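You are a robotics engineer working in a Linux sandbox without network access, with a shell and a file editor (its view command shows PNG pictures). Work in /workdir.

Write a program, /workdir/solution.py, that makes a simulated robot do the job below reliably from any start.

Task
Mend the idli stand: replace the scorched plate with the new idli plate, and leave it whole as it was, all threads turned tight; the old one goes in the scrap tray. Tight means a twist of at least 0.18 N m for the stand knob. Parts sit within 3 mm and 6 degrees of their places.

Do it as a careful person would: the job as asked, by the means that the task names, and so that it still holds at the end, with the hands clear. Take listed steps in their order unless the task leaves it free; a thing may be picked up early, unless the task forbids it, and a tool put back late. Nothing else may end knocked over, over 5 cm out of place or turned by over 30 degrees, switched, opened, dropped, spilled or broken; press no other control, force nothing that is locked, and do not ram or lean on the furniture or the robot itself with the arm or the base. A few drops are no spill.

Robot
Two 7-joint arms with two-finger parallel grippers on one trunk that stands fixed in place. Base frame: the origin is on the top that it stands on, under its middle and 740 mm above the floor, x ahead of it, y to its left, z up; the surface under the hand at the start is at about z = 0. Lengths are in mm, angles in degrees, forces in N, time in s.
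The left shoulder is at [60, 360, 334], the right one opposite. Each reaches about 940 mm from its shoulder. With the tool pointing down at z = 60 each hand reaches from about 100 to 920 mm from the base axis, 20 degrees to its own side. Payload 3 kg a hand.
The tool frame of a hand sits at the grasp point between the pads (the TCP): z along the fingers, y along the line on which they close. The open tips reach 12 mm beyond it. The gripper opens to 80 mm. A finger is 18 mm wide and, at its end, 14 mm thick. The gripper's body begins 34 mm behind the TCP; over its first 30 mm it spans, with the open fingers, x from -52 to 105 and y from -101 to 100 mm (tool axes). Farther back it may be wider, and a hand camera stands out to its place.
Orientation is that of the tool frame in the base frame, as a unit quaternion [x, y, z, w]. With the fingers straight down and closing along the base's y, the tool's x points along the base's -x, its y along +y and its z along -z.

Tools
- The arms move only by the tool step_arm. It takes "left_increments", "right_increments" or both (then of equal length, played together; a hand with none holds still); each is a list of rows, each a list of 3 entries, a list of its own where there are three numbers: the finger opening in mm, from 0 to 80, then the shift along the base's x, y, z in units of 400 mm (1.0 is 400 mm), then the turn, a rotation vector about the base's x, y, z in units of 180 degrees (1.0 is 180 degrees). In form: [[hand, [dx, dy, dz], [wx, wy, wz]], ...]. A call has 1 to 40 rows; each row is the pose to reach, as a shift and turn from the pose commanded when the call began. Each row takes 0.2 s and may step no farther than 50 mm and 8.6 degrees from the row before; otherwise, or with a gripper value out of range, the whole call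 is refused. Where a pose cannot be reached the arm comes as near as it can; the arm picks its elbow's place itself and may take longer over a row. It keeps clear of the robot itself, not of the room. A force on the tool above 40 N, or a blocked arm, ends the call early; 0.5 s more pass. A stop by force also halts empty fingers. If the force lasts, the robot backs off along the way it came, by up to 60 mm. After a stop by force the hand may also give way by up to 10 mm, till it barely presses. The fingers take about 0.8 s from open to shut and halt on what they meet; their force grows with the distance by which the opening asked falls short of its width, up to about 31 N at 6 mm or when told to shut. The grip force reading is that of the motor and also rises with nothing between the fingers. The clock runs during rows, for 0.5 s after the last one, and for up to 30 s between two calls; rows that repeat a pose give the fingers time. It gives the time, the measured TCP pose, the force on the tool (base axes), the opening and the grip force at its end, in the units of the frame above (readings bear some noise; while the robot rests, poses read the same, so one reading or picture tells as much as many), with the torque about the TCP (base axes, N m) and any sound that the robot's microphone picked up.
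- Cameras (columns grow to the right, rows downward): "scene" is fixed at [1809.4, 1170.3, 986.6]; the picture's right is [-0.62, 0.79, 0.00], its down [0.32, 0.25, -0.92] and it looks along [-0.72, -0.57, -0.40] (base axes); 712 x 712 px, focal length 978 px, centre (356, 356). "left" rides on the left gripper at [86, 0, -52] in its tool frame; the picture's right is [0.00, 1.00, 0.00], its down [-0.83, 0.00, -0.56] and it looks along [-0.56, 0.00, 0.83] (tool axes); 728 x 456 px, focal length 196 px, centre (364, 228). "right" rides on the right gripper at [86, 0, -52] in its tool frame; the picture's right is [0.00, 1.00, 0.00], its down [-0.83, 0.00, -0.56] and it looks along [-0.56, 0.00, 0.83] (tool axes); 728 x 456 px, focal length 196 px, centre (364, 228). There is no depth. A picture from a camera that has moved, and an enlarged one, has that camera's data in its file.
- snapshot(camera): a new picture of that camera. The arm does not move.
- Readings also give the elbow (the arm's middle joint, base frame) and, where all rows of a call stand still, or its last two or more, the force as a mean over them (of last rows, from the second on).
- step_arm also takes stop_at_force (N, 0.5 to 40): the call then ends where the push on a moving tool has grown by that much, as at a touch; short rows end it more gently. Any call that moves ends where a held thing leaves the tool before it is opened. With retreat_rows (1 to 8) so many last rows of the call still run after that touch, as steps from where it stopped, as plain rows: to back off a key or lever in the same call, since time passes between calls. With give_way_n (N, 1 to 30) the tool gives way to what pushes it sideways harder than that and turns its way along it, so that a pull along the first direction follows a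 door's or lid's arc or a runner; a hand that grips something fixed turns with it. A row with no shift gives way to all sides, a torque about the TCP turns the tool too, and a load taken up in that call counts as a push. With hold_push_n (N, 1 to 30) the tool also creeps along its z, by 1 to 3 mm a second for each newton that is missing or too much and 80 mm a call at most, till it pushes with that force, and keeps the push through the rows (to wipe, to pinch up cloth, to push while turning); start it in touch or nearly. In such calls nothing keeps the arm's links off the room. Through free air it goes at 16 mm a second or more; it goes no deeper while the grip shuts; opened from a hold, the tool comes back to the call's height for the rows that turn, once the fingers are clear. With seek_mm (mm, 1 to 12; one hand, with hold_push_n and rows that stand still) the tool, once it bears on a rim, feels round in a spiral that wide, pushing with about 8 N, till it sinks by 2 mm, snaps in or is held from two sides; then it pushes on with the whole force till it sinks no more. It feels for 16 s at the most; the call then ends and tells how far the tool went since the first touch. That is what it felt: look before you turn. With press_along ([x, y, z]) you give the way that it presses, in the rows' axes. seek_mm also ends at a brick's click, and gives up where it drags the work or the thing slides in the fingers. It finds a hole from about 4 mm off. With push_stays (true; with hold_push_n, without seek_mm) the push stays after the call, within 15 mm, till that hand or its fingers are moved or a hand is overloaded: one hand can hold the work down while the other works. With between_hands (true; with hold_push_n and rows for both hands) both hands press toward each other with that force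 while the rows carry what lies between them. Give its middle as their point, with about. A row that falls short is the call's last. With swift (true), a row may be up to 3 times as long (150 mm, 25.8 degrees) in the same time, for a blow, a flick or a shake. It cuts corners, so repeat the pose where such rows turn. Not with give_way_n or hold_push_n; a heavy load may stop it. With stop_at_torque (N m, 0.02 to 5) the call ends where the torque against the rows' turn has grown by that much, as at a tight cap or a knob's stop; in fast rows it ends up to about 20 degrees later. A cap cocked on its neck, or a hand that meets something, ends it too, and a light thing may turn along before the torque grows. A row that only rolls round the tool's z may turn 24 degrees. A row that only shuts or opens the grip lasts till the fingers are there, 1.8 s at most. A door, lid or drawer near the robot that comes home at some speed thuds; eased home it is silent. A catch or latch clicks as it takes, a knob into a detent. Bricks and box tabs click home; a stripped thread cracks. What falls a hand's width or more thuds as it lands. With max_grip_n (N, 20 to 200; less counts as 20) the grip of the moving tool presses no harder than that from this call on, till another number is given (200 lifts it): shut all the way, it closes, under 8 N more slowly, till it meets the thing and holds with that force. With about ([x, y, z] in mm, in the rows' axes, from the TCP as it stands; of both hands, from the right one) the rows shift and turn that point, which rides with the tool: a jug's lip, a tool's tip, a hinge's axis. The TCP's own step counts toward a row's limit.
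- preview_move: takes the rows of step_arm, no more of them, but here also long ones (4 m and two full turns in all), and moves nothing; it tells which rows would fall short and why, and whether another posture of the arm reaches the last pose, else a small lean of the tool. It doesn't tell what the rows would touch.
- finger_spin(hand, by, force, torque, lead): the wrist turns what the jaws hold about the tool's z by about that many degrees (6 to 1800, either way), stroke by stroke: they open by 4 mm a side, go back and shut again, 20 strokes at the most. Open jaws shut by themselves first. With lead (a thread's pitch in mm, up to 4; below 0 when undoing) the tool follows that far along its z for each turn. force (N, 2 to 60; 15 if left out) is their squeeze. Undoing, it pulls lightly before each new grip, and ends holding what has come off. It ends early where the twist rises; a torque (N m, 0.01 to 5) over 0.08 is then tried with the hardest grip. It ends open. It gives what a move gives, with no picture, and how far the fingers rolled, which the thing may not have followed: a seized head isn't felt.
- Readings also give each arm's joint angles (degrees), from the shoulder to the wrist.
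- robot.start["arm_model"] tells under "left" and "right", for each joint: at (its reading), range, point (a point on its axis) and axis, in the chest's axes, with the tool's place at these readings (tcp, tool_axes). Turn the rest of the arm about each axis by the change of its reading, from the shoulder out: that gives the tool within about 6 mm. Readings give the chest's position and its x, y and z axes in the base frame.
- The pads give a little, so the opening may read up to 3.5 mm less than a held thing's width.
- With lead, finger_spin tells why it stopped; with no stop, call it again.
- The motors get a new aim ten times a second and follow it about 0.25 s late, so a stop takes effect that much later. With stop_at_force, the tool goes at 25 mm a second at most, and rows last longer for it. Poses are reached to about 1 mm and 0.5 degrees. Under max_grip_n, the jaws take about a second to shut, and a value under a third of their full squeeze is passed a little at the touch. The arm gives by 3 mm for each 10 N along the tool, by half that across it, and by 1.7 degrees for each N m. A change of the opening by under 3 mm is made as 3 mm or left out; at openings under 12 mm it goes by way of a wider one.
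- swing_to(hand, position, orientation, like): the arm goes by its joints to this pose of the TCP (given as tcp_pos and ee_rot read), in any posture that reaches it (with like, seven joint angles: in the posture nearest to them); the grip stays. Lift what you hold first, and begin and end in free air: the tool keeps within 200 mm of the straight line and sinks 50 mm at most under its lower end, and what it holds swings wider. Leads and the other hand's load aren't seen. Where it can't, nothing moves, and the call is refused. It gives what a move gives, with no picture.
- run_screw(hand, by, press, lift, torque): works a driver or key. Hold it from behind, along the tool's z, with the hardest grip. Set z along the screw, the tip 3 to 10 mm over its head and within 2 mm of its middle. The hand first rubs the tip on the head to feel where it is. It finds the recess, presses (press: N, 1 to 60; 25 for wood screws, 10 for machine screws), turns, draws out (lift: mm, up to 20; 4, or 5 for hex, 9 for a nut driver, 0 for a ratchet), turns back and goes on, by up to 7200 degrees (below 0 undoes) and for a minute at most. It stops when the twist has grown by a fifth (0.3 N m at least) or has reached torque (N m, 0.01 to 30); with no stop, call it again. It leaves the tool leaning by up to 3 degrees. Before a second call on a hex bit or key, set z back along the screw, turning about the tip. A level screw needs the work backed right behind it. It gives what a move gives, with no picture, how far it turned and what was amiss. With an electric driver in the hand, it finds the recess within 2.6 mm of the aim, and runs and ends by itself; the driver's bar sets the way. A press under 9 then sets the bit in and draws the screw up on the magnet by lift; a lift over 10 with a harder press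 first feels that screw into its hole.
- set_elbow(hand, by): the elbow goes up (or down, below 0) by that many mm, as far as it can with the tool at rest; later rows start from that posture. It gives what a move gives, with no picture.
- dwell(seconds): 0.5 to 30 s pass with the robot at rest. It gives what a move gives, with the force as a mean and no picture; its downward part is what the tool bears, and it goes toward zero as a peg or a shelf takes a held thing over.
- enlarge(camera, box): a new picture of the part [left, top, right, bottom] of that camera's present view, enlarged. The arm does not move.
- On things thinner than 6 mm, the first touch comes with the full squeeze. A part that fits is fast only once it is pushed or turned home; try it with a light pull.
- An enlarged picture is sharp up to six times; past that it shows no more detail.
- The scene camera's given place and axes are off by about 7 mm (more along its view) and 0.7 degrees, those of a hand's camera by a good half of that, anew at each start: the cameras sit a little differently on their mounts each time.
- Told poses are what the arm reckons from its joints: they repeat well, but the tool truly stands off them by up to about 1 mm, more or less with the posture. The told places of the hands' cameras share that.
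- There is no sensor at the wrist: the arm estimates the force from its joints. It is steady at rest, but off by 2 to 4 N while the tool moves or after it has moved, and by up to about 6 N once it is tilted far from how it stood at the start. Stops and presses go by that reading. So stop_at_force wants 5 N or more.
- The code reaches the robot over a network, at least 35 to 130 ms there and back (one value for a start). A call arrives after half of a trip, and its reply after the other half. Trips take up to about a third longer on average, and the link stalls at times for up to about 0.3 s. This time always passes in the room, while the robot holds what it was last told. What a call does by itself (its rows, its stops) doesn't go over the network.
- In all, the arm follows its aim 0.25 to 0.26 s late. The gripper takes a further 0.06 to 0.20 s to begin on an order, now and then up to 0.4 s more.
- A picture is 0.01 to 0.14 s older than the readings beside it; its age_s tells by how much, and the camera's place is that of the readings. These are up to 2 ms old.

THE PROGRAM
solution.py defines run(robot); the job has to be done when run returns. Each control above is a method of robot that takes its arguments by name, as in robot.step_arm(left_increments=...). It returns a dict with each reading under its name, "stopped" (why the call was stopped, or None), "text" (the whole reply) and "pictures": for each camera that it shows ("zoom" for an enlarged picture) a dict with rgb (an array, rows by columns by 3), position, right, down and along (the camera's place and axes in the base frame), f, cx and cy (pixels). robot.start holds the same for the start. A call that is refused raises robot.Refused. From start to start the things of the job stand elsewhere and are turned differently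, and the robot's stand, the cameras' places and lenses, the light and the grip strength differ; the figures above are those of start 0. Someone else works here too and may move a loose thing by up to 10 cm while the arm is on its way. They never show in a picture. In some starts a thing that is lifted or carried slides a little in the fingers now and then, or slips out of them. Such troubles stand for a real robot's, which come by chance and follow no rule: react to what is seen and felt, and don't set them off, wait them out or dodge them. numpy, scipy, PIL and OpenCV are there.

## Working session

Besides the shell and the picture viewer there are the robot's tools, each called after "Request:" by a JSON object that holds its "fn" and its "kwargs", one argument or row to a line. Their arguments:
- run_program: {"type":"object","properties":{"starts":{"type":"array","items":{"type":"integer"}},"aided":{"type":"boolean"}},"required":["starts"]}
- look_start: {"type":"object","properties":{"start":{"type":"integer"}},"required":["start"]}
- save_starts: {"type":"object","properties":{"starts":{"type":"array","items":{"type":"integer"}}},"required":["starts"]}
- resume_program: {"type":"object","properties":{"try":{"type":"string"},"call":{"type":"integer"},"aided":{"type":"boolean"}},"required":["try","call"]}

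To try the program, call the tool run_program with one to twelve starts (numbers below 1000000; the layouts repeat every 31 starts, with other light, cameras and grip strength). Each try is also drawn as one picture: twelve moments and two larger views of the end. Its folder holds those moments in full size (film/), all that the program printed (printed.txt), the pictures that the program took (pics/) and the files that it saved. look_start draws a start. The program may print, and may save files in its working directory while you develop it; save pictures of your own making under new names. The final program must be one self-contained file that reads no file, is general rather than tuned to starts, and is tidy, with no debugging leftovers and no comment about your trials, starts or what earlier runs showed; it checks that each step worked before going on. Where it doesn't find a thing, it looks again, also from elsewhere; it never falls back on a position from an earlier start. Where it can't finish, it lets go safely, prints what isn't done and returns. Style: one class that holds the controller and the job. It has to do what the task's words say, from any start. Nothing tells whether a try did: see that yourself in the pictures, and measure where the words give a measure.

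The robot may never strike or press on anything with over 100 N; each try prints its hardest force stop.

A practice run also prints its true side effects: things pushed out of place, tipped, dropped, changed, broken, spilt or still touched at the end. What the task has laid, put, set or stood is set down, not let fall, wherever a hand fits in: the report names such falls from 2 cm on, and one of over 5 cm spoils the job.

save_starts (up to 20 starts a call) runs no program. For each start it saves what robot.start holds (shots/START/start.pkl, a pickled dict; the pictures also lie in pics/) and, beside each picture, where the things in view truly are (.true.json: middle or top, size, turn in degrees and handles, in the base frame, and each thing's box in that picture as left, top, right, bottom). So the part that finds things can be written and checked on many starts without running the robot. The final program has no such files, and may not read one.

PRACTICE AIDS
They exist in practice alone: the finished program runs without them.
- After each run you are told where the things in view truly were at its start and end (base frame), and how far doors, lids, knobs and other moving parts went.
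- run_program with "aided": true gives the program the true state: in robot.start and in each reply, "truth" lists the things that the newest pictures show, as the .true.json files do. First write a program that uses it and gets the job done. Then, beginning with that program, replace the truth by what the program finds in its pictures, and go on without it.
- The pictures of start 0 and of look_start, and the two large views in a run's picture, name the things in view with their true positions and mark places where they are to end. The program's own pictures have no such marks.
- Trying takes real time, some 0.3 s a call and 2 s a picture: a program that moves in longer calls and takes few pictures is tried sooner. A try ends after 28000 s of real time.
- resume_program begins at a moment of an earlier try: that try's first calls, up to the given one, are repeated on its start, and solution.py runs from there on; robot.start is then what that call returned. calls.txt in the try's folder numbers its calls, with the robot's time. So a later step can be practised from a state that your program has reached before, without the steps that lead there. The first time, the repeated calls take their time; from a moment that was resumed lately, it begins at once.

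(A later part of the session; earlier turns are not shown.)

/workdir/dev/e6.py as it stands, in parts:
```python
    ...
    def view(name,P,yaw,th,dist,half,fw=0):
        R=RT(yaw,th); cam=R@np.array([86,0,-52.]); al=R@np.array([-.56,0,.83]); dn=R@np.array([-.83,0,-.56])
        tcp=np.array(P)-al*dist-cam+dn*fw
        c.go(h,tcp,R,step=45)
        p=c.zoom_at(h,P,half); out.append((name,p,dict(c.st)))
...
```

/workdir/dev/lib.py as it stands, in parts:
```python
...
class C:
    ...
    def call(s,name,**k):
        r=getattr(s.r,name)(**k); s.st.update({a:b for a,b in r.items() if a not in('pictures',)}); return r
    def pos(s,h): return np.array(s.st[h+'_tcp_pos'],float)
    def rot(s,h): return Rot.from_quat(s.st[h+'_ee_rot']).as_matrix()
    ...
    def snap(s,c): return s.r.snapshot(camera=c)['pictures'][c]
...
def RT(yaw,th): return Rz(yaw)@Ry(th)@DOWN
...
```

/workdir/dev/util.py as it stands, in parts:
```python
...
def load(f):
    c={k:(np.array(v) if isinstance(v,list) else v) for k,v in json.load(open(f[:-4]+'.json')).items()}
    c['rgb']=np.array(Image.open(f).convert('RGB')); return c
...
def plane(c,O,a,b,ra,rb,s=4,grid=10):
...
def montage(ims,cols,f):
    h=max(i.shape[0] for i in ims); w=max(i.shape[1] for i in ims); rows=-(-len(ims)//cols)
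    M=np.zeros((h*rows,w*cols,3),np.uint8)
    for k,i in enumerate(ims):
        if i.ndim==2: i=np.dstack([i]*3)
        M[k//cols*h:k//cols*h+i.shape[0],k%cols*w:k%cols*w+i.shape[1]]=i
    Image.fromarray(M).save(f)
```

View /workdir/pics/m.png

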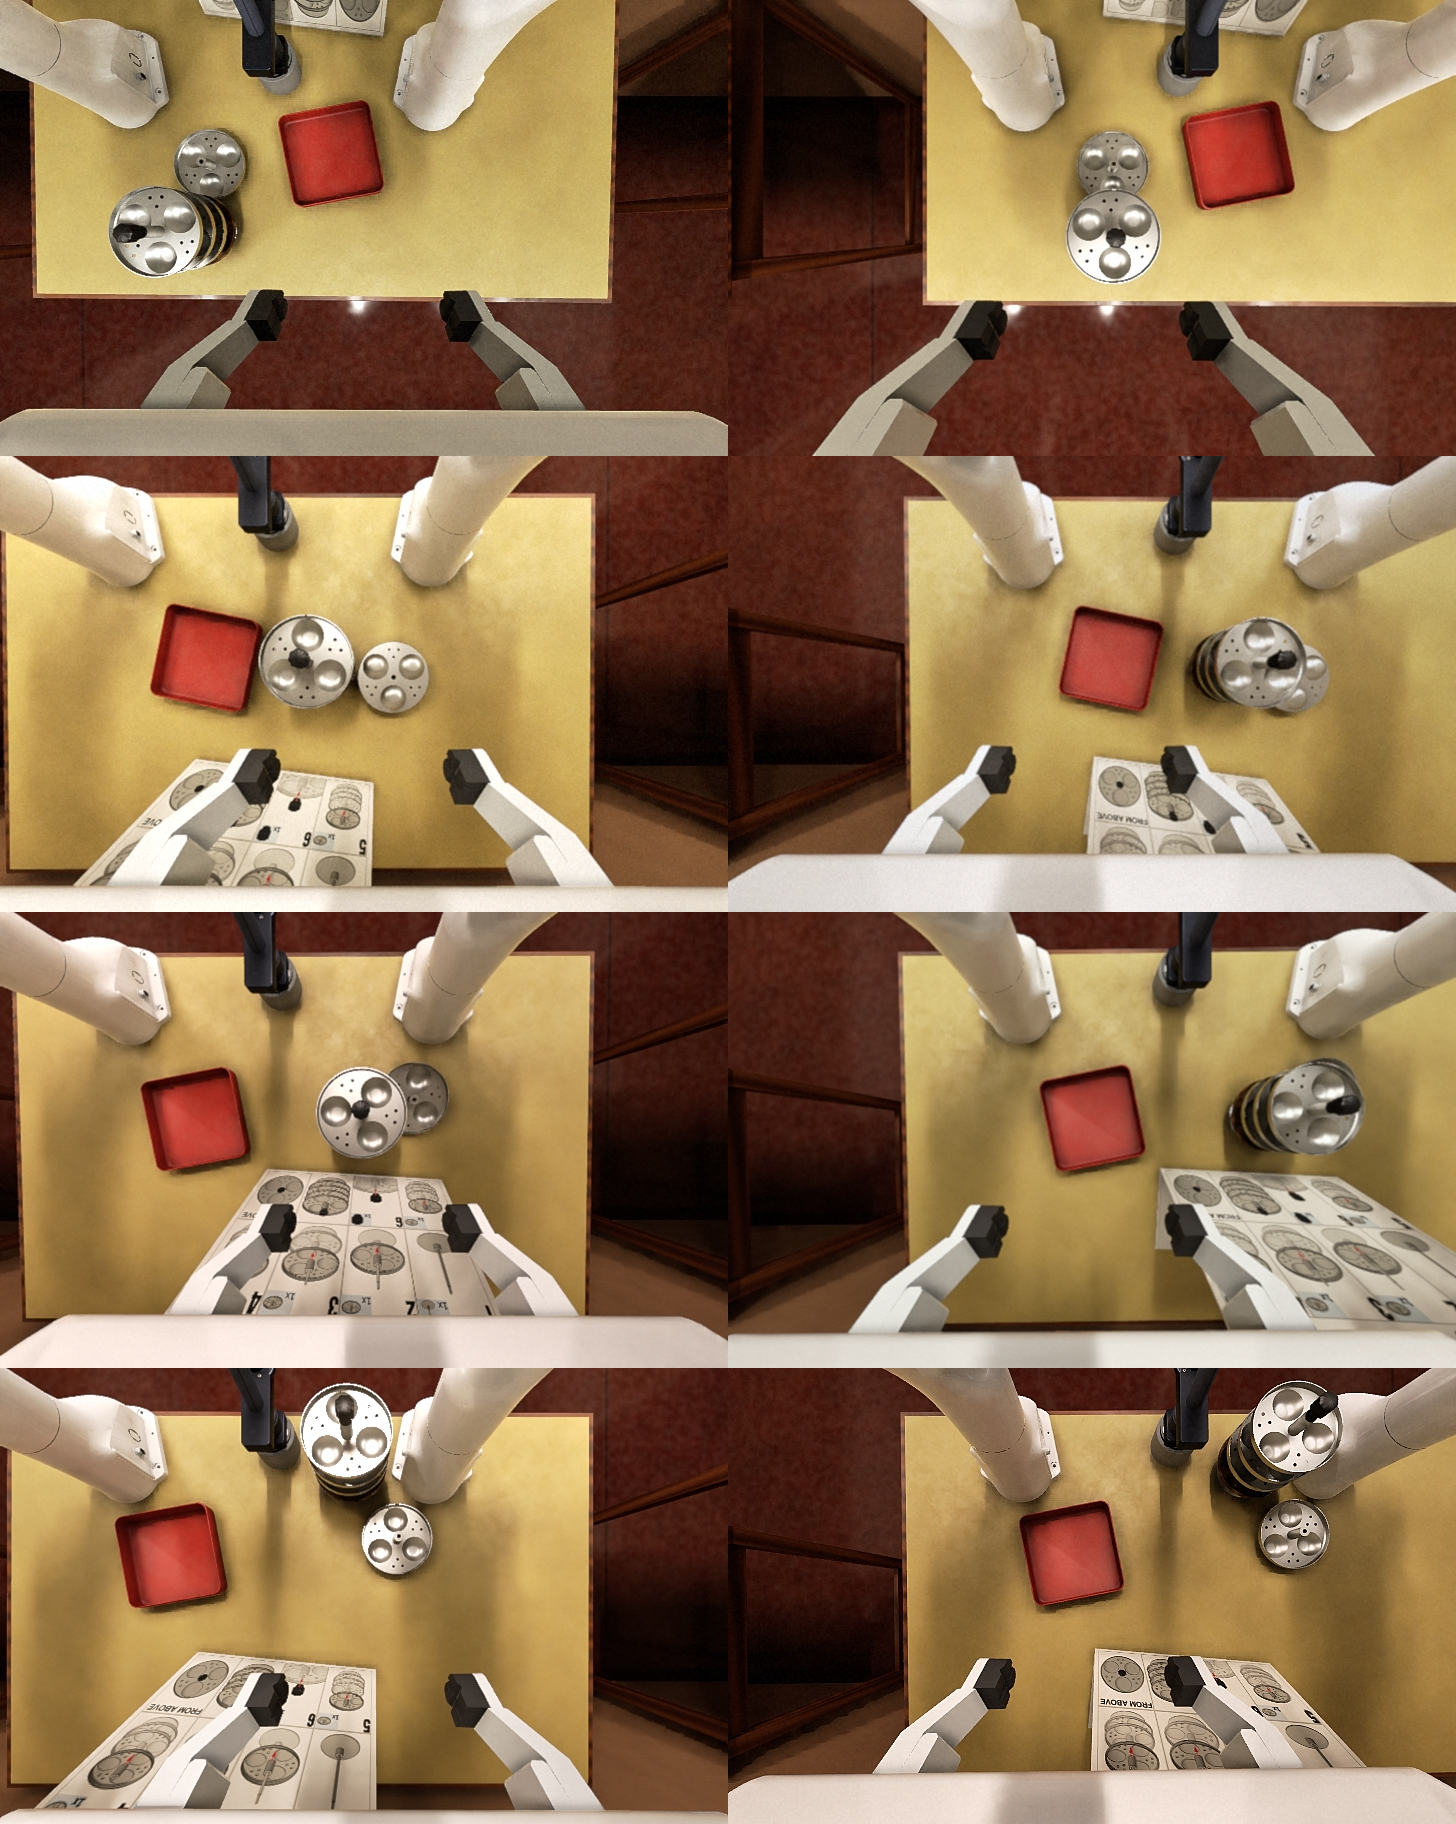

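```bash
cd /workdir; python - <<'E'
import pickle,json,numpy as np
s=pickle.load(open('shots/30/start.pkl','rb'))
m=s['arm_model']; print(type(m),m.keys())
for h in('left','right'):
    print(h,{k:v for k,v in m[h].items() if k!='joints'})
    for j in m[h]['joints']: print('  ',j)
print([k for k in s if k not in('pictures','arm_model')])
print({k:v for k,v in s.items() if 'chest' in k})
L=[]
for s in range(31):
    th={}
    for c in ['scene','left','right']:
        for t in json.load(open(f'shots/{s}/pics/000_{c}.true.json'))['things']:
            th[(t['name'],tuple(t.get('centre',t.get('top'))))]=t
    T=list(th.values())
    kn=[t for t in T if t['name']=='stand knob'][0]
    new=min([t for t in T if t['name']=='idli plate'],key=lambda t:t['centre'][2])
    tr=[t for t in T if t['name'].startswith('scrap')][0]
    lf=[t for t in T if 'leaflet' in t['name']]
    L.append(dict(stand=kn['centre'][:2],new=new['centre'],tray=tr.get('centre',tr.get('top'))[:2],leaf=(lf[0]['centre'][:2],lf[0]['yaw']) if lf else None))
    print(s,*[str(v).replace('.0','') for v in L[-1].values()])
pickle.dump(L,open('dev/layouts.pkl','wb'))
E
```

```text
<class 'dict'> dict_keys(['left', 'right'])
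left {'at': [-33.51, -31.01, 1.51, 146.66, 0.85, 64.34, -32.62], 'range': [[-164.0, 164.0], [-99.0, 99.0], [-164.0, 164.0], [6.0, 174.0], [-164.0, 164.0], [-33.0, 179.0], [-209.0, 119.0]], 'point': [[60.0, 360.0, 0.0], [60.0, 360.0, 0.0], [-75.7, 270.1, 270.9], [-15.6, 307.3, 313.4], [306.8, 512.0, 221.5], [306.8, 512.0, 221.5], [381.0, 559.4, 114.5]], 'axis': [[0.0, 0.0, -1.0], [-0.552, 0.8338, 0.0], [0.4295, 0.2844, -0.8571], [-0.533, 0.846, 0.0136], [-0.7595, -0.4855, 0.433], [-0.5385, 0.8426, 0.0002], [0.0, -0.0002, 1.0]], 'slides': [False, False, False, False, False, False, False], 'tcp': [381.0, 559.4, 14.5], 'tool_axes': [[-1.0, 0.0007, 0.0], [0.0007, 1.0, 0.0002], [0.0, 0.0002, -1.0]]}Traceback (most recent call last):
  File "<stdin>", line 6, in <module>
KeyError: 'joints'
```

```bash
cd /workdir; python - <<'E'
import pickle,json,numpy as np
s=pickle.load(open('shots/30/start.pkl','rb'))
m=s['arm_model']; print(m['right'])
print({k:v for k,v in s.items() if 'chest' in k or 'joint' in k})
L=[]
for s in range(31):
    th={}
    for c in ['scene','left','right']:
        for t in json.load(open(f'shots/{s}/pics/000_{c}.true.json'))['things']:
            th[(t['name'],tuple(t.get('centre',t.get('top'))))]=t
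    T=list(th.values())
    kn=[t for t in T if t['name']=='stand knob'][0]
    new=min([t for t in T if t['name']=='idli plate'],key=lambda t:t['centre'][2])
    tr=[t for t in T if t['name'].startswith('scrap')][0]
    lf=[t for t in T if 'leaflet' in t['name']]
    L.append(dict(stand=kn['centre'][:2],new=new['centre'],tray=tr.get('centre',tr.get('top'))[:2],leaf=(lf[0]['centre'][:2],lf[0]['yaw']) if lf else None))
    print(s,*[str(v).replace('.0','').replace(' ','') for v in L[-1].values()])
pickle.dump(L,open('dev/layouts.pkl','wb'))
E
cat > dev/e8.py <<'E'
def run(robot):
    c=C(robot); log=open('log.txt','w')
    def P(*a): print(*a,file=log,flush=True)
    def prev(h,poses):
        p0,R0=c.pos(h),c.rot(h)
        rows=[[80,list((np.array(p)-p0)/400),list(Rot.from_matrix(R@R0.T).as_rotvec(degrees=True)/180)] for p,R in poses]
        r=robot.preview_move(**{h+'_increments':rows}); P('PREV',h,[p for p,R in poses],{k:v for k,v in r.items() if k!='text'} if len(r)<6 else list(r)[:5],r['text'])
    def sw(h,p,R,**k):
        t=c.st['time_s']
        try:
            r=c.call('swing_to',hand=h,position=list(map(float,p)),orientation=list(Rot.from_matrix(R).as_quat()),**k); P('SWING',h,p,r['time_s']-t,c.pos(h),r[h+'_joint angles'],r['stopped'],r['text'][:200].replace('\n',' '))
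        except robot.Refused as e: P('REF',e)
    prev('left',[((250,200,300),RT(0,0)),((64,171,260),RT(0,0)),((64,171,171),RT(0,0))])
    prev('left',[((250,100,300),RT(-45,0)),((64,171,260),RT(-90,42)),((64,171,171),RT(-90,42))])
    prev('right',[((350,0,300),RT(0,0)),((250,150,300),RT(45,0)),((64,171,260),RT(90,0)),((64,171,171),RT(90,0))])
    prev('right',[((950,0,300),RT(0,0))])
    sw('left',(200,620,420),RT(60,0))
    sw('right',(350,0,380),RT(0,0))
    sw('right',(350,0,380),RT(170,0))
    sw('right',(350,0,380),RT(170,0),like=[50,0,0,110,0,60,-120])
    sw('right',(350,0,380),RT(0,0),like=[-50,0,0,110,0,60,-50])
    prev('right',[((350,0,300),RT(0,0)),((250,150,300),RT(45,0)),((64,171,260),RT(90,0)),((64,171,171),RT(90,0))])
    sw('right',(64,171,380),RT(90,0))
    c.snap('scene'); c.snap('right')
    prev('right',[((64,171,171),RT(90,0))])
    prev('right',[((64,171,300),RT(0,42)),((64,171,60),RT(0,42))])
E
cat dev/lib.py dev/e8.py > solution.py
```

```text
{'at': [37.88, 20.34, 5.21, 87.42, -1.94, 72.31, 43.42], 'range': [[-164.0, 164.0], [-99.0, 99.0], [-164.0, 164.0], [6.0, 174.0], [-164.0, 164.0], [-33.0, 179.0], [-209.0, 119.0]], 'point': [[60.0, -360.0, 0.0], [60.0, -360.0, 0.0], [146.7, -292.5, 296.3], [202.9, -239.3, 267.8], [489.1, 27.0, 229.7], [489.1, 27.0, 229.7], [553.1, 87.4, 122.7]], 'axis': [[0.0, 0.0, 1.0], [-0.614, 0.7893, 0.0], [0.2744, 0.2135, 0.9376], [-0.6787, 0.7337, 0.0316], [0.6929, 0.654, -0.3037], [-0.6866, 0.7271, -0.0006], [0.0005, -0.0004, -1.0]], 'slides': [False, False, False, False, False, False, False], 'tcp': [553.2, 87.3, 22.7], 'tool_axes': [[-1.0, 0.0012, -0.0005], [0.0012, 1.0, -0.0004], [0.0005, -0.0004, -1.0]]}
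{'left_joint angles': [-33.5, -31.0, 1.5, 146.7, 0.8, 64.3, -32.6], 'right_joint angles': [37.9, 20.3, 5.2, 87.4, -1.9, 72.3, 43.4], 'chest position': [0.0, -0.0, 334.0], 'chest axes': [[1.0, -0.0004, 0.0], [0.0004, 1.0, 0.0], [0.0, 0.0, 1.0]]}
0 [372,-166] [221,-155,21] [196,125] None
1 [258,187] [358,203,21] [237,-123] ([651,0],-99)
2 [322,-223] [260,-318,24] [188,70] None
3 [369,232] [245,368,21] [270,-13] ([660,242],-85)
4 [132,-186] [252,-2,21] [311,-436] ([648,-247],-83)
5 [236,135] [337,285,21] [273,-131] ([649,159],-97)
6 [157,178] [265,414,21] [288,-79] ([605,23],-80)
7 [214,120] [257,241,23] [242,-149] ([619,-65],-85)
8 [359,176] [242,323,21] [298,-146] ([653,180],-87)
9 [163,147] [358,357,21] [260,-141] ([603,44],-93)
10 [270,24] [414,283,21] [259,-218] ([655,-40],-84)
11 [323,164] [389,333,21] [187,-61] ([636,253],-96)
12 [394,87] [359,315,21] [386,-179] ([648,62],-98)
13 [321,104] [345,268,21] [301,-154] ([659,3],-98)
14 [327,170] [243,323,21] [330,-95] ([608,-22],-75)
15 [333,160] [412,223,27] [186,-125] ([628,-108],-106)
16 [329,85] [230,220,21] [353,-223] ([575,177],-99)
17 [386,272] [382,403,24] [319,-102] ([641,249],-91)
18 [226,-209] [272,-361,21] [299,118] None
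19 [177,146] [256,401,21] [217,-109] ([593,264],-94)
20 [320,144] [226,248,21] [299,-125] ([629,197],-86)
21 [358,295] [294,444,21] [304,5] ([622,175],-100)
22 [391,388] [260,457,21] [344,-3] ([656,236],-82)
23 [363,197] [292,335,21] [377,-65] ([666,215],-95)
24 [361,207] [301,394,21] [208,-83] ([617,180],-81)
25 [337,159] [262,356,21] [228,-99] ([632,76],-74)
26 [158,164] [337,288,21] [295,-114] ([591,86],-99)
27 [225,187] [315,406,21] [268,-116] ([632,131],-103)
28 [312,192] [268,308,28] [311,-195] ([540,167],-94)
29 [249,240] [226,408,21] [255,-83] ([607,179],-86)
30 [64,171] [220,276,21] [259,-240] ([599,10],-96)
```

Request:
{"fn": "run_program", "kwargs": {
  "starts": [30]
}}

```text
start 30: the program ran to its end; ended at 15 s after 15 calls; force stops 0; side effects: none; picture: runs/013_start30/film.png
truly, at the start (base frame, mm): idli stand foot middle [64.0, 171.0, 82.0], turned -139.0 degrees; idli plate middle [220.0, 276.0, 21.0], turned -87.0 degrees; idli plate middle [64.0, 170.0, 69.0], turned -79.0 degrees; idli plate middle [64.0, 170.0, 99.0], turned -139.0 degrees; idli plate middle [64.0, 170.0, 129.0], turned -79.0 degrees; stand knob middle [64.0, 171.0, 163.0], turned -139.0 degrees; scorched plate middle [64.0, 171.0, 39.0], turned -139.0 degrees; scrap top [259.0, -240.0, 4.0], turned -80.0 degrees; idli stand leaflet middle [599.0, 10.0, 133.0], turned -96.0 degrees
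truly, at the end (base frame, mm): idli stand foot middle [64.0, 171.0, 82.0], turned -139.0 degrees; idli plate middle [220.0, 276.0, 21.0], turned -87.0 degrees; idli plate middle [64.0, 170.0, 69.0], turned -79.0 degrees; idli plate middle [64.0, 170.0, 99.0], turned -139.0 degrees; idli plate middle [64.0, 170.0, 129.0], turned -79.0 degrees; stand knob middle [64.0, 171.0, 163.0], turned -139.0 degrees; scorched plate middle [64.0, 171.0, 39.0], turned -139.0 degrees; scrap top [259.0, -240.0, 4.0], turned -80.0 degrees; idli stand leaflet middle [599.0, 10.0, 133.0], turned -96.0 degrees
```

```bash
cd /workdir; cut -c1-900 runs/013_start30/log.txt; ls runs/013_start30/pics
```

```text
PREV left [(250, 200, 300), (64, 171, 260), (64, 171, 171)] {'stopped': None, 'left hand would fall short': 'row 2, 3 (row 2: joint 2, 4 at its end (1 is at the shoulder); short by 83.0 mm and 0.0 degrees; another posture of the arm reaches the last pose)', 'pictures': {}} left hand would fall short: row 2, 3 (row 2: joint 2, 4 at its end (1 is at the shoulder); short by 83.0 mm and 0.0 degrees; another posture of the arm reaches the last pose)
PREV left [(250, 100, 300), (64, 171, 260), (64, 171, 171)] {'stopped': None, 'every row is in reach': '', 'pictures': {}} every row is in reach
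PREV right [(350, 0, 300), (250, 150, 300), (64, 171, 260), (64, 171, 171)] {'stopped': None, 'right hand would fall short': 'row 3, 4 (row 3: the arm would meet the other arm; short by 145.0 mm and 34.0 degrees; another posture of the arm reaches the last pose)', 'pictures': {}} right hand would fall short: row 3, 4 (row 3: the arm would meet the other arm; short by 145.0 mm and 34.0 degrees; another posture of the arm reaches the last pose)
PREV right [(950, 0, 300)] {'stopped': None, 'right hand would fall short': 'row 1 (row 1: the arm is stretched; short by 237.0 mm and 0.0 degrees; no clear posture reaches the last pose from here)', 'pictures': {}} right hand would fall short: row 1 (row 1: the arm is stretched; short by 237.0 mm and 0.0 degrees; no clear posture reaches the last pose from here)
SWING left (200, 620, 420) 2.0 [200.1 619.3 420.4] [-63.6, -49.2, 1.4, 147.7, 1.2, 81.5, -2.5] None time_s: 2.0 left_tcp_pos: [200.1, 619.3, 420.4] left_ee_rot: [-0.503, 0.864, -0.001, 0.001] left_wrist_force: [0.9, 0.7, -0.2] left_moment: [0.01, 0.15, -0.01] left_gripper_width: 79.9 left_gripper_fo
SWING right (350, 0, 380) 2.0 [349.6  -0.5 380.4] [40.6, -17.1, 9.7, 129.7, 3.0, 67.1, 48.9] None time_s: 4.0 left_tcp_pos: [200.3, 620.0, 420.6] left_ee_rot: [-0.502, 0.865, 0.0, -0.001] left_wrist_force: [0.0, 0.3, 0.0] left_moment: [0.1, 0.15, 0.04] left_gripper_width: 79.9 left_gripper_force: 
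SWING right (350, 0, 380) 4.0 [3.499e+02 2.000e-01 3.804e+02] [128.4, -44.6, -62.0, 126.8, -38.8, 80.6, -87.6] None time_s: 8.0 left_tcp_pos: [200.2, 620.2, 420.6] left_ee_rot: [-0.502, 0.865, 0.0, -0.001] left_wrist_force: [-0.3, 0.3, 0.0] left_moment: [0.06, 0.14, 0.11] left_gripper_width: 79.9 left_gripper_force
SWING right (350, 0, 380) 2.6999999999999993 [ 3.499e+02 -3.000e-01  3.803e+02] [60.1, -17.1, -8.2, 129.7, -2.8, 66.9, -116.4] None time_s: 10.7 left_tcp_pos: [200.2, 620.2, 420.6] left_ee_rot: [-0.502, 0.865, 0.0, -0.001] left_wrist_force: [-0.5, 0.2, -0.3] left_moment: [0.08, 0.12, 0.07] left_gripper_width: 79.9 left_gripper_for
SWING right (350, 0, 380) 3.8000000000000007 [350.    0.  379.8] [-33.8, -55.3, 63.5, 125.6, 47.7, 88.2, 12.9] None time_s: 14.5 left_tcp_pos: [200.3, 620.2, 420.6] left_ee_rot: [-0.502, 0.865, 0.0, -0.001] left_wrist_force: [-0.4, 0.2, -0.2] left_moment: [0.08, 0.1, 0.03] left_gripper_width: 79.9 left_gripper_forc
PREV right [(350, 0, 300), (250, 150, 300), (64, 171, 260), (64, 171, 171)] {'stopped': None, 'right hand would fall short': 'row 3, 4 (row 3: the arm would meet the other arm; short by 60.0 mm and 15.0 degrees; no clear posture reaches the last pose from here; it does with the tool turned by [0.0, 15.0, 0.0] degrees about the base axes)', 'pictures': {}} right hand would fall short: row 3, 4 (row 3: the arm would meet the other arm; short by 60.0 mm and 15.0 degrees; no clear posture reaches the last pose from here; it does with the tool turned by [0.0, 15.0, 0.0] degrees about the base axes)
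REF it found no way there; nothing moved
PREV right [(64, 171, 171)] {'stopped': None, 'right hand would fall short': 'row 1 (row 1: the arm would meet the other arm; short by 12.0 mm and 3.0 degrees; no clear posture reaches the last pose from here; it does with the tool turned by [0.0, 15.0, 0.0] degrees about the base axes)', 'pictures': {}} right hand would fall short: row 1 (row 1: the arm would meet the other arm; short by 12.0 mm and 3.0 degrees; no clear posture reaches the last pose from here; it does with the tool turned by [0.0, 15.0, 0.0] degrees about the base axes)
PREV right [(64, 171, 300), (64, 171, 60)] {'stopped': None, 'right hand would fall short': 'row 1, 2 (row 1: the arm would meet the other arm; short by 67.0 mm and 8.0 degrees; no clear posture reaches the last pose from here; it does with the tool turned by [8.0, 11.0, -7.0] degrees about the base axes)', 'pictures': {}} right hand would fall short: row 1, 2 (row 1: the arm would meet the other arm; short by 67.0 mm and 8.0 degrees; no clear posture reaches the last pose from here; it does with the tool turned by [8.0, 11.0, -7.0] degrees about the base axes)
000_left.json
000_left.png
000_right.json
000_right.png
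000_scene.json
000_scene.png
014_scene.json
014_scene.png
015_right.json
015_right.png
```

View /workdir/runs/013_start30/film.png

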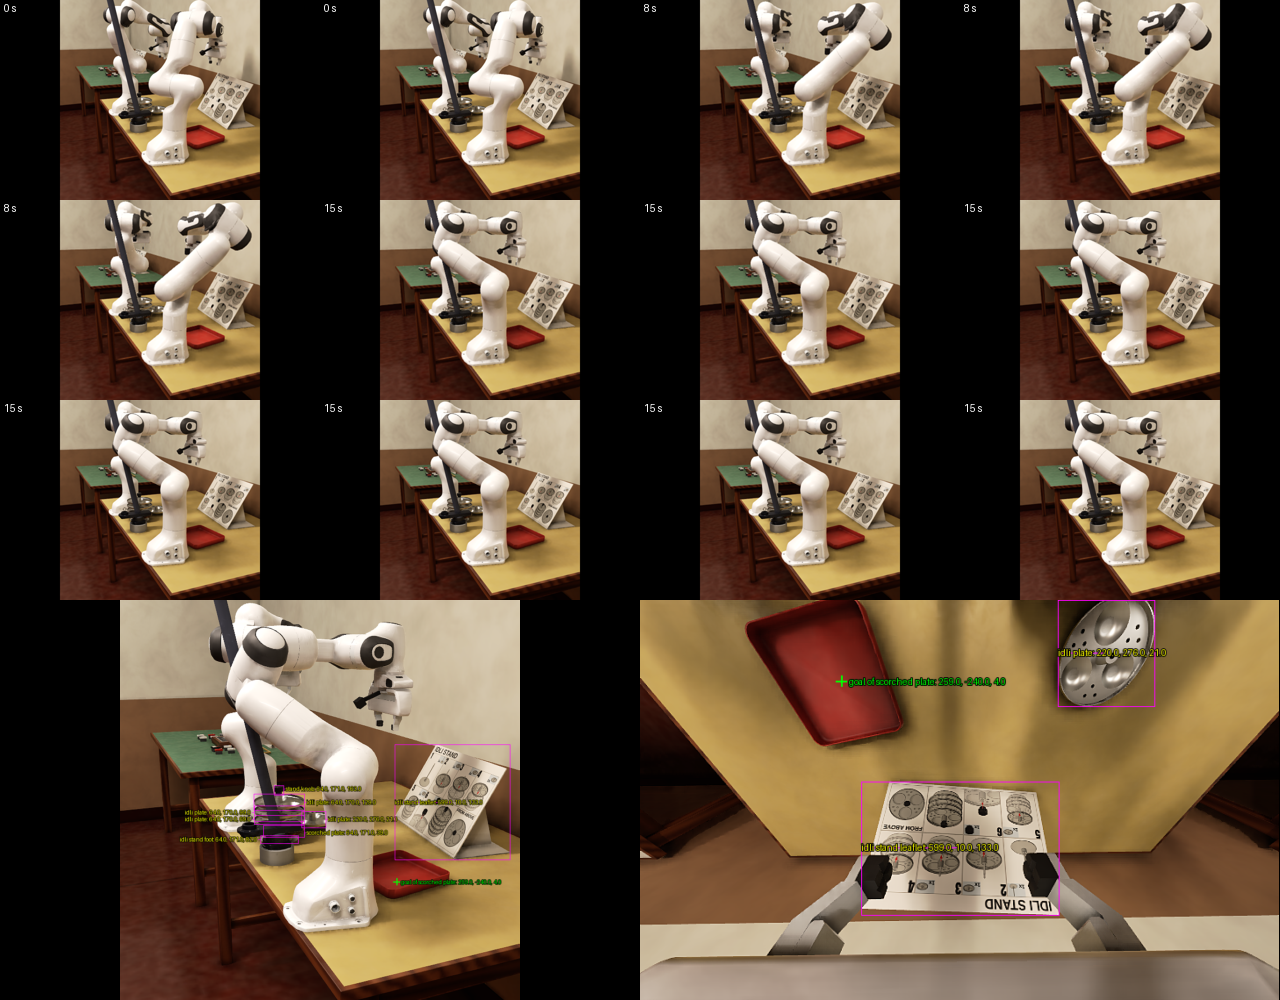

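```bash
cd /workdir; cat > /tmp/m.py <<'E'
import sys; sys.path.insert(0,'dev')
from util import *; import pickle
cs=[]
for s in range(31):
    c=pickle.load(open(f'shots/{s}/start.pkl','rb'))['pictures']['scene']; p=np.array(c['position']); 
    cs.append((s,c,np.degrees(np.arctan2(p[1],p[0]))))
print([(s,int(a),int(np.hypot(*c['position'][:2]))) for s,c,a in cs])
ims=[]
for s in [0,5,3,30]:
    c=cs[s][1]; c={k:np.array(v) for k,v in c.items()}
    ims.append(plane(c,[0,0,0],[1,0,0],[0,0,-1],(-300,200),(-1000,0),s=0.8,grid=50))
montage(ims,4,'pics/m.png')
E
python /tmp/m.py
```

```text
[(0, 32, 2154), (1, 84, 873), (2, 48, 1050), (3, 84, 981), (4, 94, 227), (5, 95, 1565), (6, -77, 681), (7, -75, 807), (8, 80, 828), (9, 81, 982), (10, -83, 894), (11, 77, 981), (12, 94, 958), (13, 80, 786), (14, -78, 659), (15, 78, 1259), (16, 81, 1035), (17, 89, 919), (18, 47, 788), (19, 86, 1271), (20, -78, 685), (21, -124, 578), (22, -64, 653), (23, 85, 881), (24, 94, 800), (25, -72, 1001), (26, 82, 1238), (27, -149, 277), (28, 82, 895), (29, 101, 1654), (30, -107, 1507)]
```

View /workdir/pics/m.png

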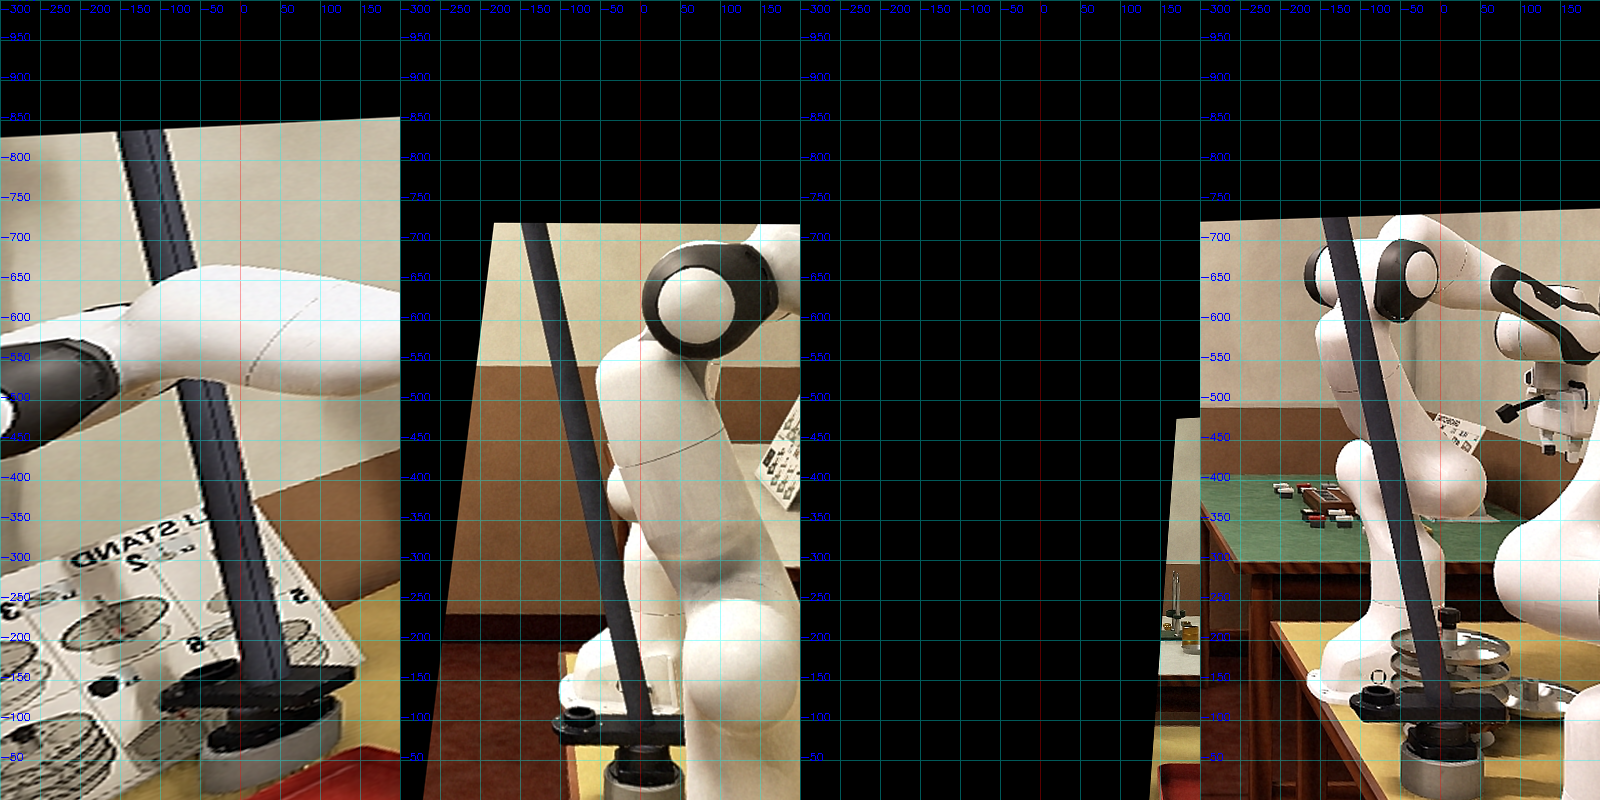

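```bash
cd /workdir; cat > dev/vis.py <<'E'
import cv2
import numpy as np
from scipy.ndimage import map_coordinates
from scipy.optimize import least_squares
from scipy.spatial.transform import Rotation
DISC=14.3; HUB_TOP=42.; RIM_TOP=22.4
def turn(axis, degrees):
    return Rotation.from_euler(axis, degrees, degrees=True).as_matrix()
def pose(position=(0, 0, 0), rotation=np.eye(3)):
    T = np.eye(4); T[:3, :3], T[:3, 3] = rotation, position
    return T
def apply(T, points): return np.asarray(points, float) @ T[:3, :3].T + T[:3, 3]
def nudge(v): return pose(v[:3], Rotation.from_rotvec(v[3:], degrees=True).as_matrix())
def yaw_of(T): return np.degrees(np.arctan2(T[1, 0] - T[0, 1], T[0, 0] + T[1, 1]))
def tilt_of(T): return np.degrees(np.arccos(np.clip(T[2, 2], -1, 1)))
def circles(rings):
    points, normals = [], []
    for x, y, z, radius, count in rings:
        a = (np.arange(count) + .5) * 2 * np.pi / count
        normals.append(np.c_[np.cos(a), np.sin(a), 0 * a])
        points.append([x, y, z] + radius * normals[-1])
    return np.vstack(points), np.vstack(normals)
def around(radius, angle): return radius*np.cos(np.radians(angle)), radius*np.sin(np.radians(angle))
CUPS=[(*around(45.14,a),DISC,27.98,30) for a in (0,120,240)]
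HOLES=[(*around(r,a+b),DISC,3.22,10) for a in (60,180,300) for r,b in ((44.13,0),(60.82,-9.75),(60.82,9.75))]
PLATE=circles([(0,0,RIM_TOP,78.5,72),(0,0,HUB_TOP,10.8,16),(0,0,HUB_TOP,4.57,8)]+CUPS+HOLES)
def mkview(c):
    return dict(rgb=np.asarray(c['rgb']),f=float(c['f']),centre=np.array([c['cx'],c['cy']])-.5,camera=pose(c['position'],np.linalg.svd(np.c_[c['right'],c['down'],c['along']])[0]@np.linalg.svd(np.c_[c['right'],c['down'],c['along']])[2]))
def project(view, points):
    local = apply(np.linalg.inv(view['camera']), points)
    return view['centre'] + view['f'] * local[..., :2] / np.maximum(local[..., 2:], 1e-3)
def rectify(view, frame, half, step, image=None):
    ticks = np.arange(-round(half/step), round(half/step)+1) * step
    x, y = np.meshgrid(ticks, ticks)
    uv = project(view, apply(frame, np.dstack([x, y, 0 * x]))).astype(np.float32)
    image = view['rgb'] if image is None else image
    blur = .4 * step * view['f'] / np.linalg.norm(view['camera'][:3, 3] - frame[:3, 3])
    image = cv2.GaussianBlur(image.astype(np.float32), (0, 0), blur)
    return cv2.remap(image, uv[..., 0], uv[..., 1], cv2.INTER_LINEAR, borderValue=(np.nan,)*4), ticks
def match(view, guess, reach, model=PLATE, height=DISC, yaws=range(0,120,5), step=1.5, count=1):
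    frame = guess @ pose((0, 0, height))
    flat, ticks = rectify(view, frame, reach + 90, step)
    flat = np.log(flat + 20)
    g = np.nan_to_num(cv2.Sobel(flat, -1, 1, 0) + 1j * cv2.Sobel(flat, -1, 0, 1))
    field = (g ** 2).sum(2) / ((abs(g) ** 2).sum(2) + .5)
    field = cv2.GaussianBlur(np.dstack([field.real, field.imag]).astype(np.float32), (0, 0), .7)
    points, normals = model
    eye = apply(np.linalg.inv(frame), view['camera'][:3, 3])
    near = abs(points[:, 2] - height) < 10
    points, normals = points[near], normals[near]
    grow = (eye[2] / (eye[2] - (points[:, 2] - height)))[:, None]
    size = int(90 / step)
    scores = []
    for yaw in yaws:
        R = turn('z', yaw)
        spot = eye[:2] + ((points @ R.T)[:, :2] - eye[:2]) * grow
        n = normals @ R.T
        n = (n[:, 0] + 1j * n[:, 1]) ** 2
        kernel = np.zeros((2 * size + 1, 2 * size + 1, 2), np.float32)
        col, row = np.clip(np.round(spot / step).astype(int) + size, 0, 2*size).T
        np.add.at(kernel, (row, col), np.c_[n.real, n.imag] / len(n))
        scores.append(cv2.matchTemplate(field, kernel, cv2.TM_CCORR))
    scores = np.array(scores); ticks = ticks[size:-size]
    found=[]
    for _ in range(count):
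        k, row, col = np.unravel_index(scores.argmax(), scores.shape)
        found.append((scores.max(), guess @ pose((ticks[col], ticks[row], 0), turn('z', yaws[k]))))
        scores[:, np.hypot(ticks[:,None]-ticks[row], ticks-ticks[col]) < 60] = -1
    return found
def fit(view, T, model=PLATE, spans=(4, 3, 2, 1.2, .8, .6), free=range(6)):
    points, normals = model
    scale = view['f'] / np.linalg.norm(view['camera'][:3, 3] - T[:3, 3])
    image = cv2.GaussianBlur(np.log(view['rgb'].astype(np.float32) + 20), (0, 0), .8)
    free=list(free)
    for span in spans:
        span = max(span * scale, 1.5)
        uv = project(view, apply(T, points))
        along = project(view, apply(T, points + .01 * np.cross([0, 0, 1], normals))) - uv
        across = along[:, ::-1] * [1, -1] / np.linalg.norm(along, axis=1)[:, None]
        s = np.arange(-span - .5, span + .51, .25)
        probe = uv[:, None] + s[:, None] * across[:, None]
        profile = np.stack([map_coordinates(image[..., k], probe.T[::-1], order=1, cval=np.nan).T for k in range(3)], -1)
        slope = np.linalg.norm(profile[:, 4:] - profile[:, :-4], axis=-1)
        inside = np.isfinite(slope).all(1)
        slope = np.nan_to_num(slope)
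        peak = np.pad((slope[:, 1:-1] >= slope[:, 2:]) & (slope[:, 1:-1] > slope[:, :-2]) & (slope[:, 1:-1] > .03), ((0, 0), (1, 1)))
        weight = peak * np.sqrt(slope) * np.exp(-(s[2:-2] / span) ** 2)
        ok = inside & peak.any(1)
        if ok.sum() < 12: return T, 0.
        edge = uv + s[2:-2][weight.argmax(1), None] * across
        def moved(v):
            full=np.zeros(6); full[free]=v; return T @ nudge(full)
        def miss(v): return ((project(view, apply(moved(v), points[ok])) - edge[ok]) * across[ok]).sum(1)
        result = least_squares(miss, np.zeros(len(free)), loss='cauchy', f_scale=span / 4, max_nfev=12, diff_step=None)
        T = moved(result.x)
    return T, np.sum(abs(result.fun) < max(.3 * scale, .45)) / len(points)
E
cat > /tmp/t.py <<'E'
import sys,time; sys.path.insert(0,'dev')
from vis import *; import pickle
L=pickle.load(open('dev/layouts.pkl','rb'))
np.set_printoptions(precision=1,suppress=True)
for s in [0,1,2,4,7,10,13,15,17,22,28,30]:
    print('==',s,L[s]['stand'],L[s]['new'])
    for h,c,st in pickle.load(open(f'runs/010_start{s}/survey.pkl','rb')):
        v=mkview(c); out=[]
        t=time.time()
        for z in (108,0):
            for sc,T in match(v,pose((300,0,z)),600,step=2.5,count=2,yaws=range(0,120,8)):
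                T2,q=fit(v,T)
                out.append('%.2f %s q%.2f z%.0f t%.0f'%(sc,T[:2,3].round(),q,T2[2,3],tilt_of(T2)))
        print(h[0],' | '.join(out),'%.1fs'%(time.time()-t))
E
python /tmp/t.py
```

```text
== 0 [372.0, -166.0] [221.0, -155.0, 21.0]
l 0.36 [ 370. -168.] q0.36 z108 t1 | 0.18 [235. 142.] q0.30 z110 t1 | 0.37 [ 215. -158.] q0.57 z13 t1 | 0.18 [ 398. -308.] q0.26 z9 t1 0.8s
r 0.35 [ 372. -168.] q0.45 z113 t4 | 0.18 [230.  45.] q0.18 z108 t1 | 0.25 [ 218. -152.] q0.63 z19 t1 | 0.19 [ 388. -188.] q0.20 z-3 t4 0.8s
== 1 [258.0, 187.0] [358.0, 203.0, 21.0]
l 0.42 [258. 190.] q0.43 z105 t1 | 0.17 [265. -45.] q0.14 z106 t2 | 0.22 [358. 205.] q0.49 z-3 t2 | 0.20 [202. 212.] q0.20 z11 t3 1.0s
r 0.30 [252. 198.] q0.28 z109 t2 | 0.20 [ 270. -148.] q0.11 z106 t2 | 0.25 [ 808. -108.] q0.29 z6 t2 | 0.20 [355. 208.] q0.41 z17 t5 0.9s
== 2 [322.0, -223.0] [260.0, -318.0, 24.0]
l 0.28 [ 320. -230.] q0.36 z113 t2 | 0.19 [230. 108.] q0.13 z117 t1 | 0.17 [552. 422.] q0.18 z16 t2 | 0.15 [ 292. -310.] q0.23 z-7 t1 1.0s
r 0.42 [ 322. -225.] q0.57 z105 t5 | 0.19 [230. -10.] q0.17 z110 t1 | 0.26 [ 260. -320.] q0.45 z4 t4 | 0.18 [ 342. -238.] q0.20 z-7 t12 0.9s
== 4 [132.0, -186.0] [252.0, -2.0, 21.0]
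l 0.34 [ 132. -182.] q0.48 z112 t1 | 0.17 [272.  50.] q0.30 z105 t7 | 0.47 [252.   0.] q0.65 z8 t1 | 0.17 [  80. -275.] q0.25 z5 t3 0.9s
r 0.47 [ 138. -188.] q0.41 z106 t2 | 0.20 [ 330. -378.] q0.18 z107 t1 | 0.43 [255.  -8.] q0.66 z-1 t1 | 0.20 [  42. -182.] q0.21 z-3 t2 0.9s
== 7 [214.0, 120.0] [257.0, 241.0, 23.0]
l 0.50 [218. 118.] q0.47 z116 t2 | 0.18 [210. 208.] q0.20 z106 t1 | 0.41 [260. 240.] q0.55 z12 t6 | 0.20 [152. 118.] q0.24 z-26 t12 1.0s
r 0.38 [215. 115.] q0.46 z101 t1 | 0.21 [ 268. -165.] q0.20 z105 t2 | 0.21 [258. 242.] q0.33 z3 t2 | 0.17 [152. 215.] q0.25 z23 t4 0.9s
== 10 [270.0, 24.0] [414.0, 283.0, 21.0]
l 0.47 [270.  28.] q0.47 z114 t1 | 0.18 [ 290. -128.] q0.14 z106 t1 | 0.41 [412. 288.] q0.62 z11 t1 | 0.18 [215. -12.] q0.26 z-5 t6 1.1s
r 0.35 [275.  28.] q0.42 z112 t1 | 0.21 [ 292. -218.] q0.13 z111 t19 | 0.39 [418. 288.] q0.46 z9 t1 | 0.16 [278.  60.] q0.22 z-11 t4 1.0s
== 13 [321.0, 104.0] [345.0, 268.0, 21.0]
l 0.35 [322. 105.] q0.37 z117 t4 | 0.19 [318. -65.] q0.20 z113 t2 | 0.41 [348. 272.] q0.55 z24 t6 | 0.19 [285.  42.] q0.20 z-4 t4 1.0s
r 0.32 [325.  95.] q0.31 z110 t1 | 0.20 [ 325. -175.] q0.16 z108 t2 | 0.19 [348. 275.] q0.30 z-3 t1 | 0.18 [290. 212.] q0.24 z-2 t3 0.9s
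== 15 [333.0, 160.0] [412.0, 223.0, 27.0]
l 0.39 [328. 160.] q0.37 z108 t7 | 0.19 [228. -42.] q0.12 z107 t2 | 0.22 [410. 230.] q0.31 z-15 t1 | 0.20 [298. 178.] q0.20 z-12 t12 1.0s
r 0.41 [328. 158.] q0.44 z107 t1 | 0.20 [ 238. -148.] q0.17 z124 t9 | 0.18 [408. 225.] q0.30 z13 t1 | 0.16 [332. 218.] q0.25 z4 t3 1.0s
== 17 [386.0, 272.0] [382.0, 403.0, 24.0]
l 0.33 [385. 285.] q0.55 z117 t2 | 0.16 [342.  -8.] q0.28 z113 t2 | 0.22 [382. 422.] q0.41 z-0 t3 | 0.16 [360. 300.] q0.25 z4 t6 1.0s
r 0.34 [385. 265.] q0.47 z107 t2 | 0.19 [ 335. -140.] q0.12 z107 t1 | 0.18 [385. 312.] q0.27 z-2 t2 | 0.15 [398. 448.] q0.22 z5 t2 1.0s
== 22 [391.0, 388.0] [260.0, 457.0, 21.0]
l 0.27 [398. 390.] q0.22 z107 t1 | 0.19 [308. 402.] q0.28 z112 t2 | 0.39 [262. 455.] q0.54 z5 t1 | 0.16 [215. 492.] q0.30 z6 t5 1.0s
r 0.23 [385. 392.] q0.25 z101 t2 | 0.17 [355. -58.] q0.24 z107 t5 | 0.31 [250. 462.] q0.48 z2 t1 | 0.18 [388. 492.] q0.28 z-3 t2 1.0s
== 28 [312.0, 192.0] [268.0, 308.0, 28.0]
l 0.50 [312. 198.] q0.53 z106 t2 | 0.19 [335. -80.] q0.17 z111 t3 | 0.20 [260. 318.] q0.38 z-7 t5 | 0.17 [268. 190.] q0.19 z-1 t6 1.1s
r 0.36 [308. 195.] q0.36 z114 t1 | 0.20 [ 332. -200.] q0.13 z110 t3 | 0.18 [302. 232.] q0.25 z0 t1 | 0.14 [280. 292.] q0.22 z11 t0 0.9s
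== 30 [64.0, 171.0] [220.0, 276.0, 21.0]
l 0.52 [ 70. 172.] q0.41 z111 t1 | 0.21 [ 298. -110.] q0.20 z103 t2 | 0.53 [228. 280.] q0.54 z14 t2 | 0.22 [ 12. 180.] q0.18 z5 t3 1.0s
r 0.45 [ 68. 160.] q0.55 z108 t0 | 0.22 [ 300. -238.] q0.17 z115 t2 | 0.49 [220. 268.] q0.64 z6 t0 | 0.18 [ 708. -120.] q0.34 z6 t2 0.9s
```

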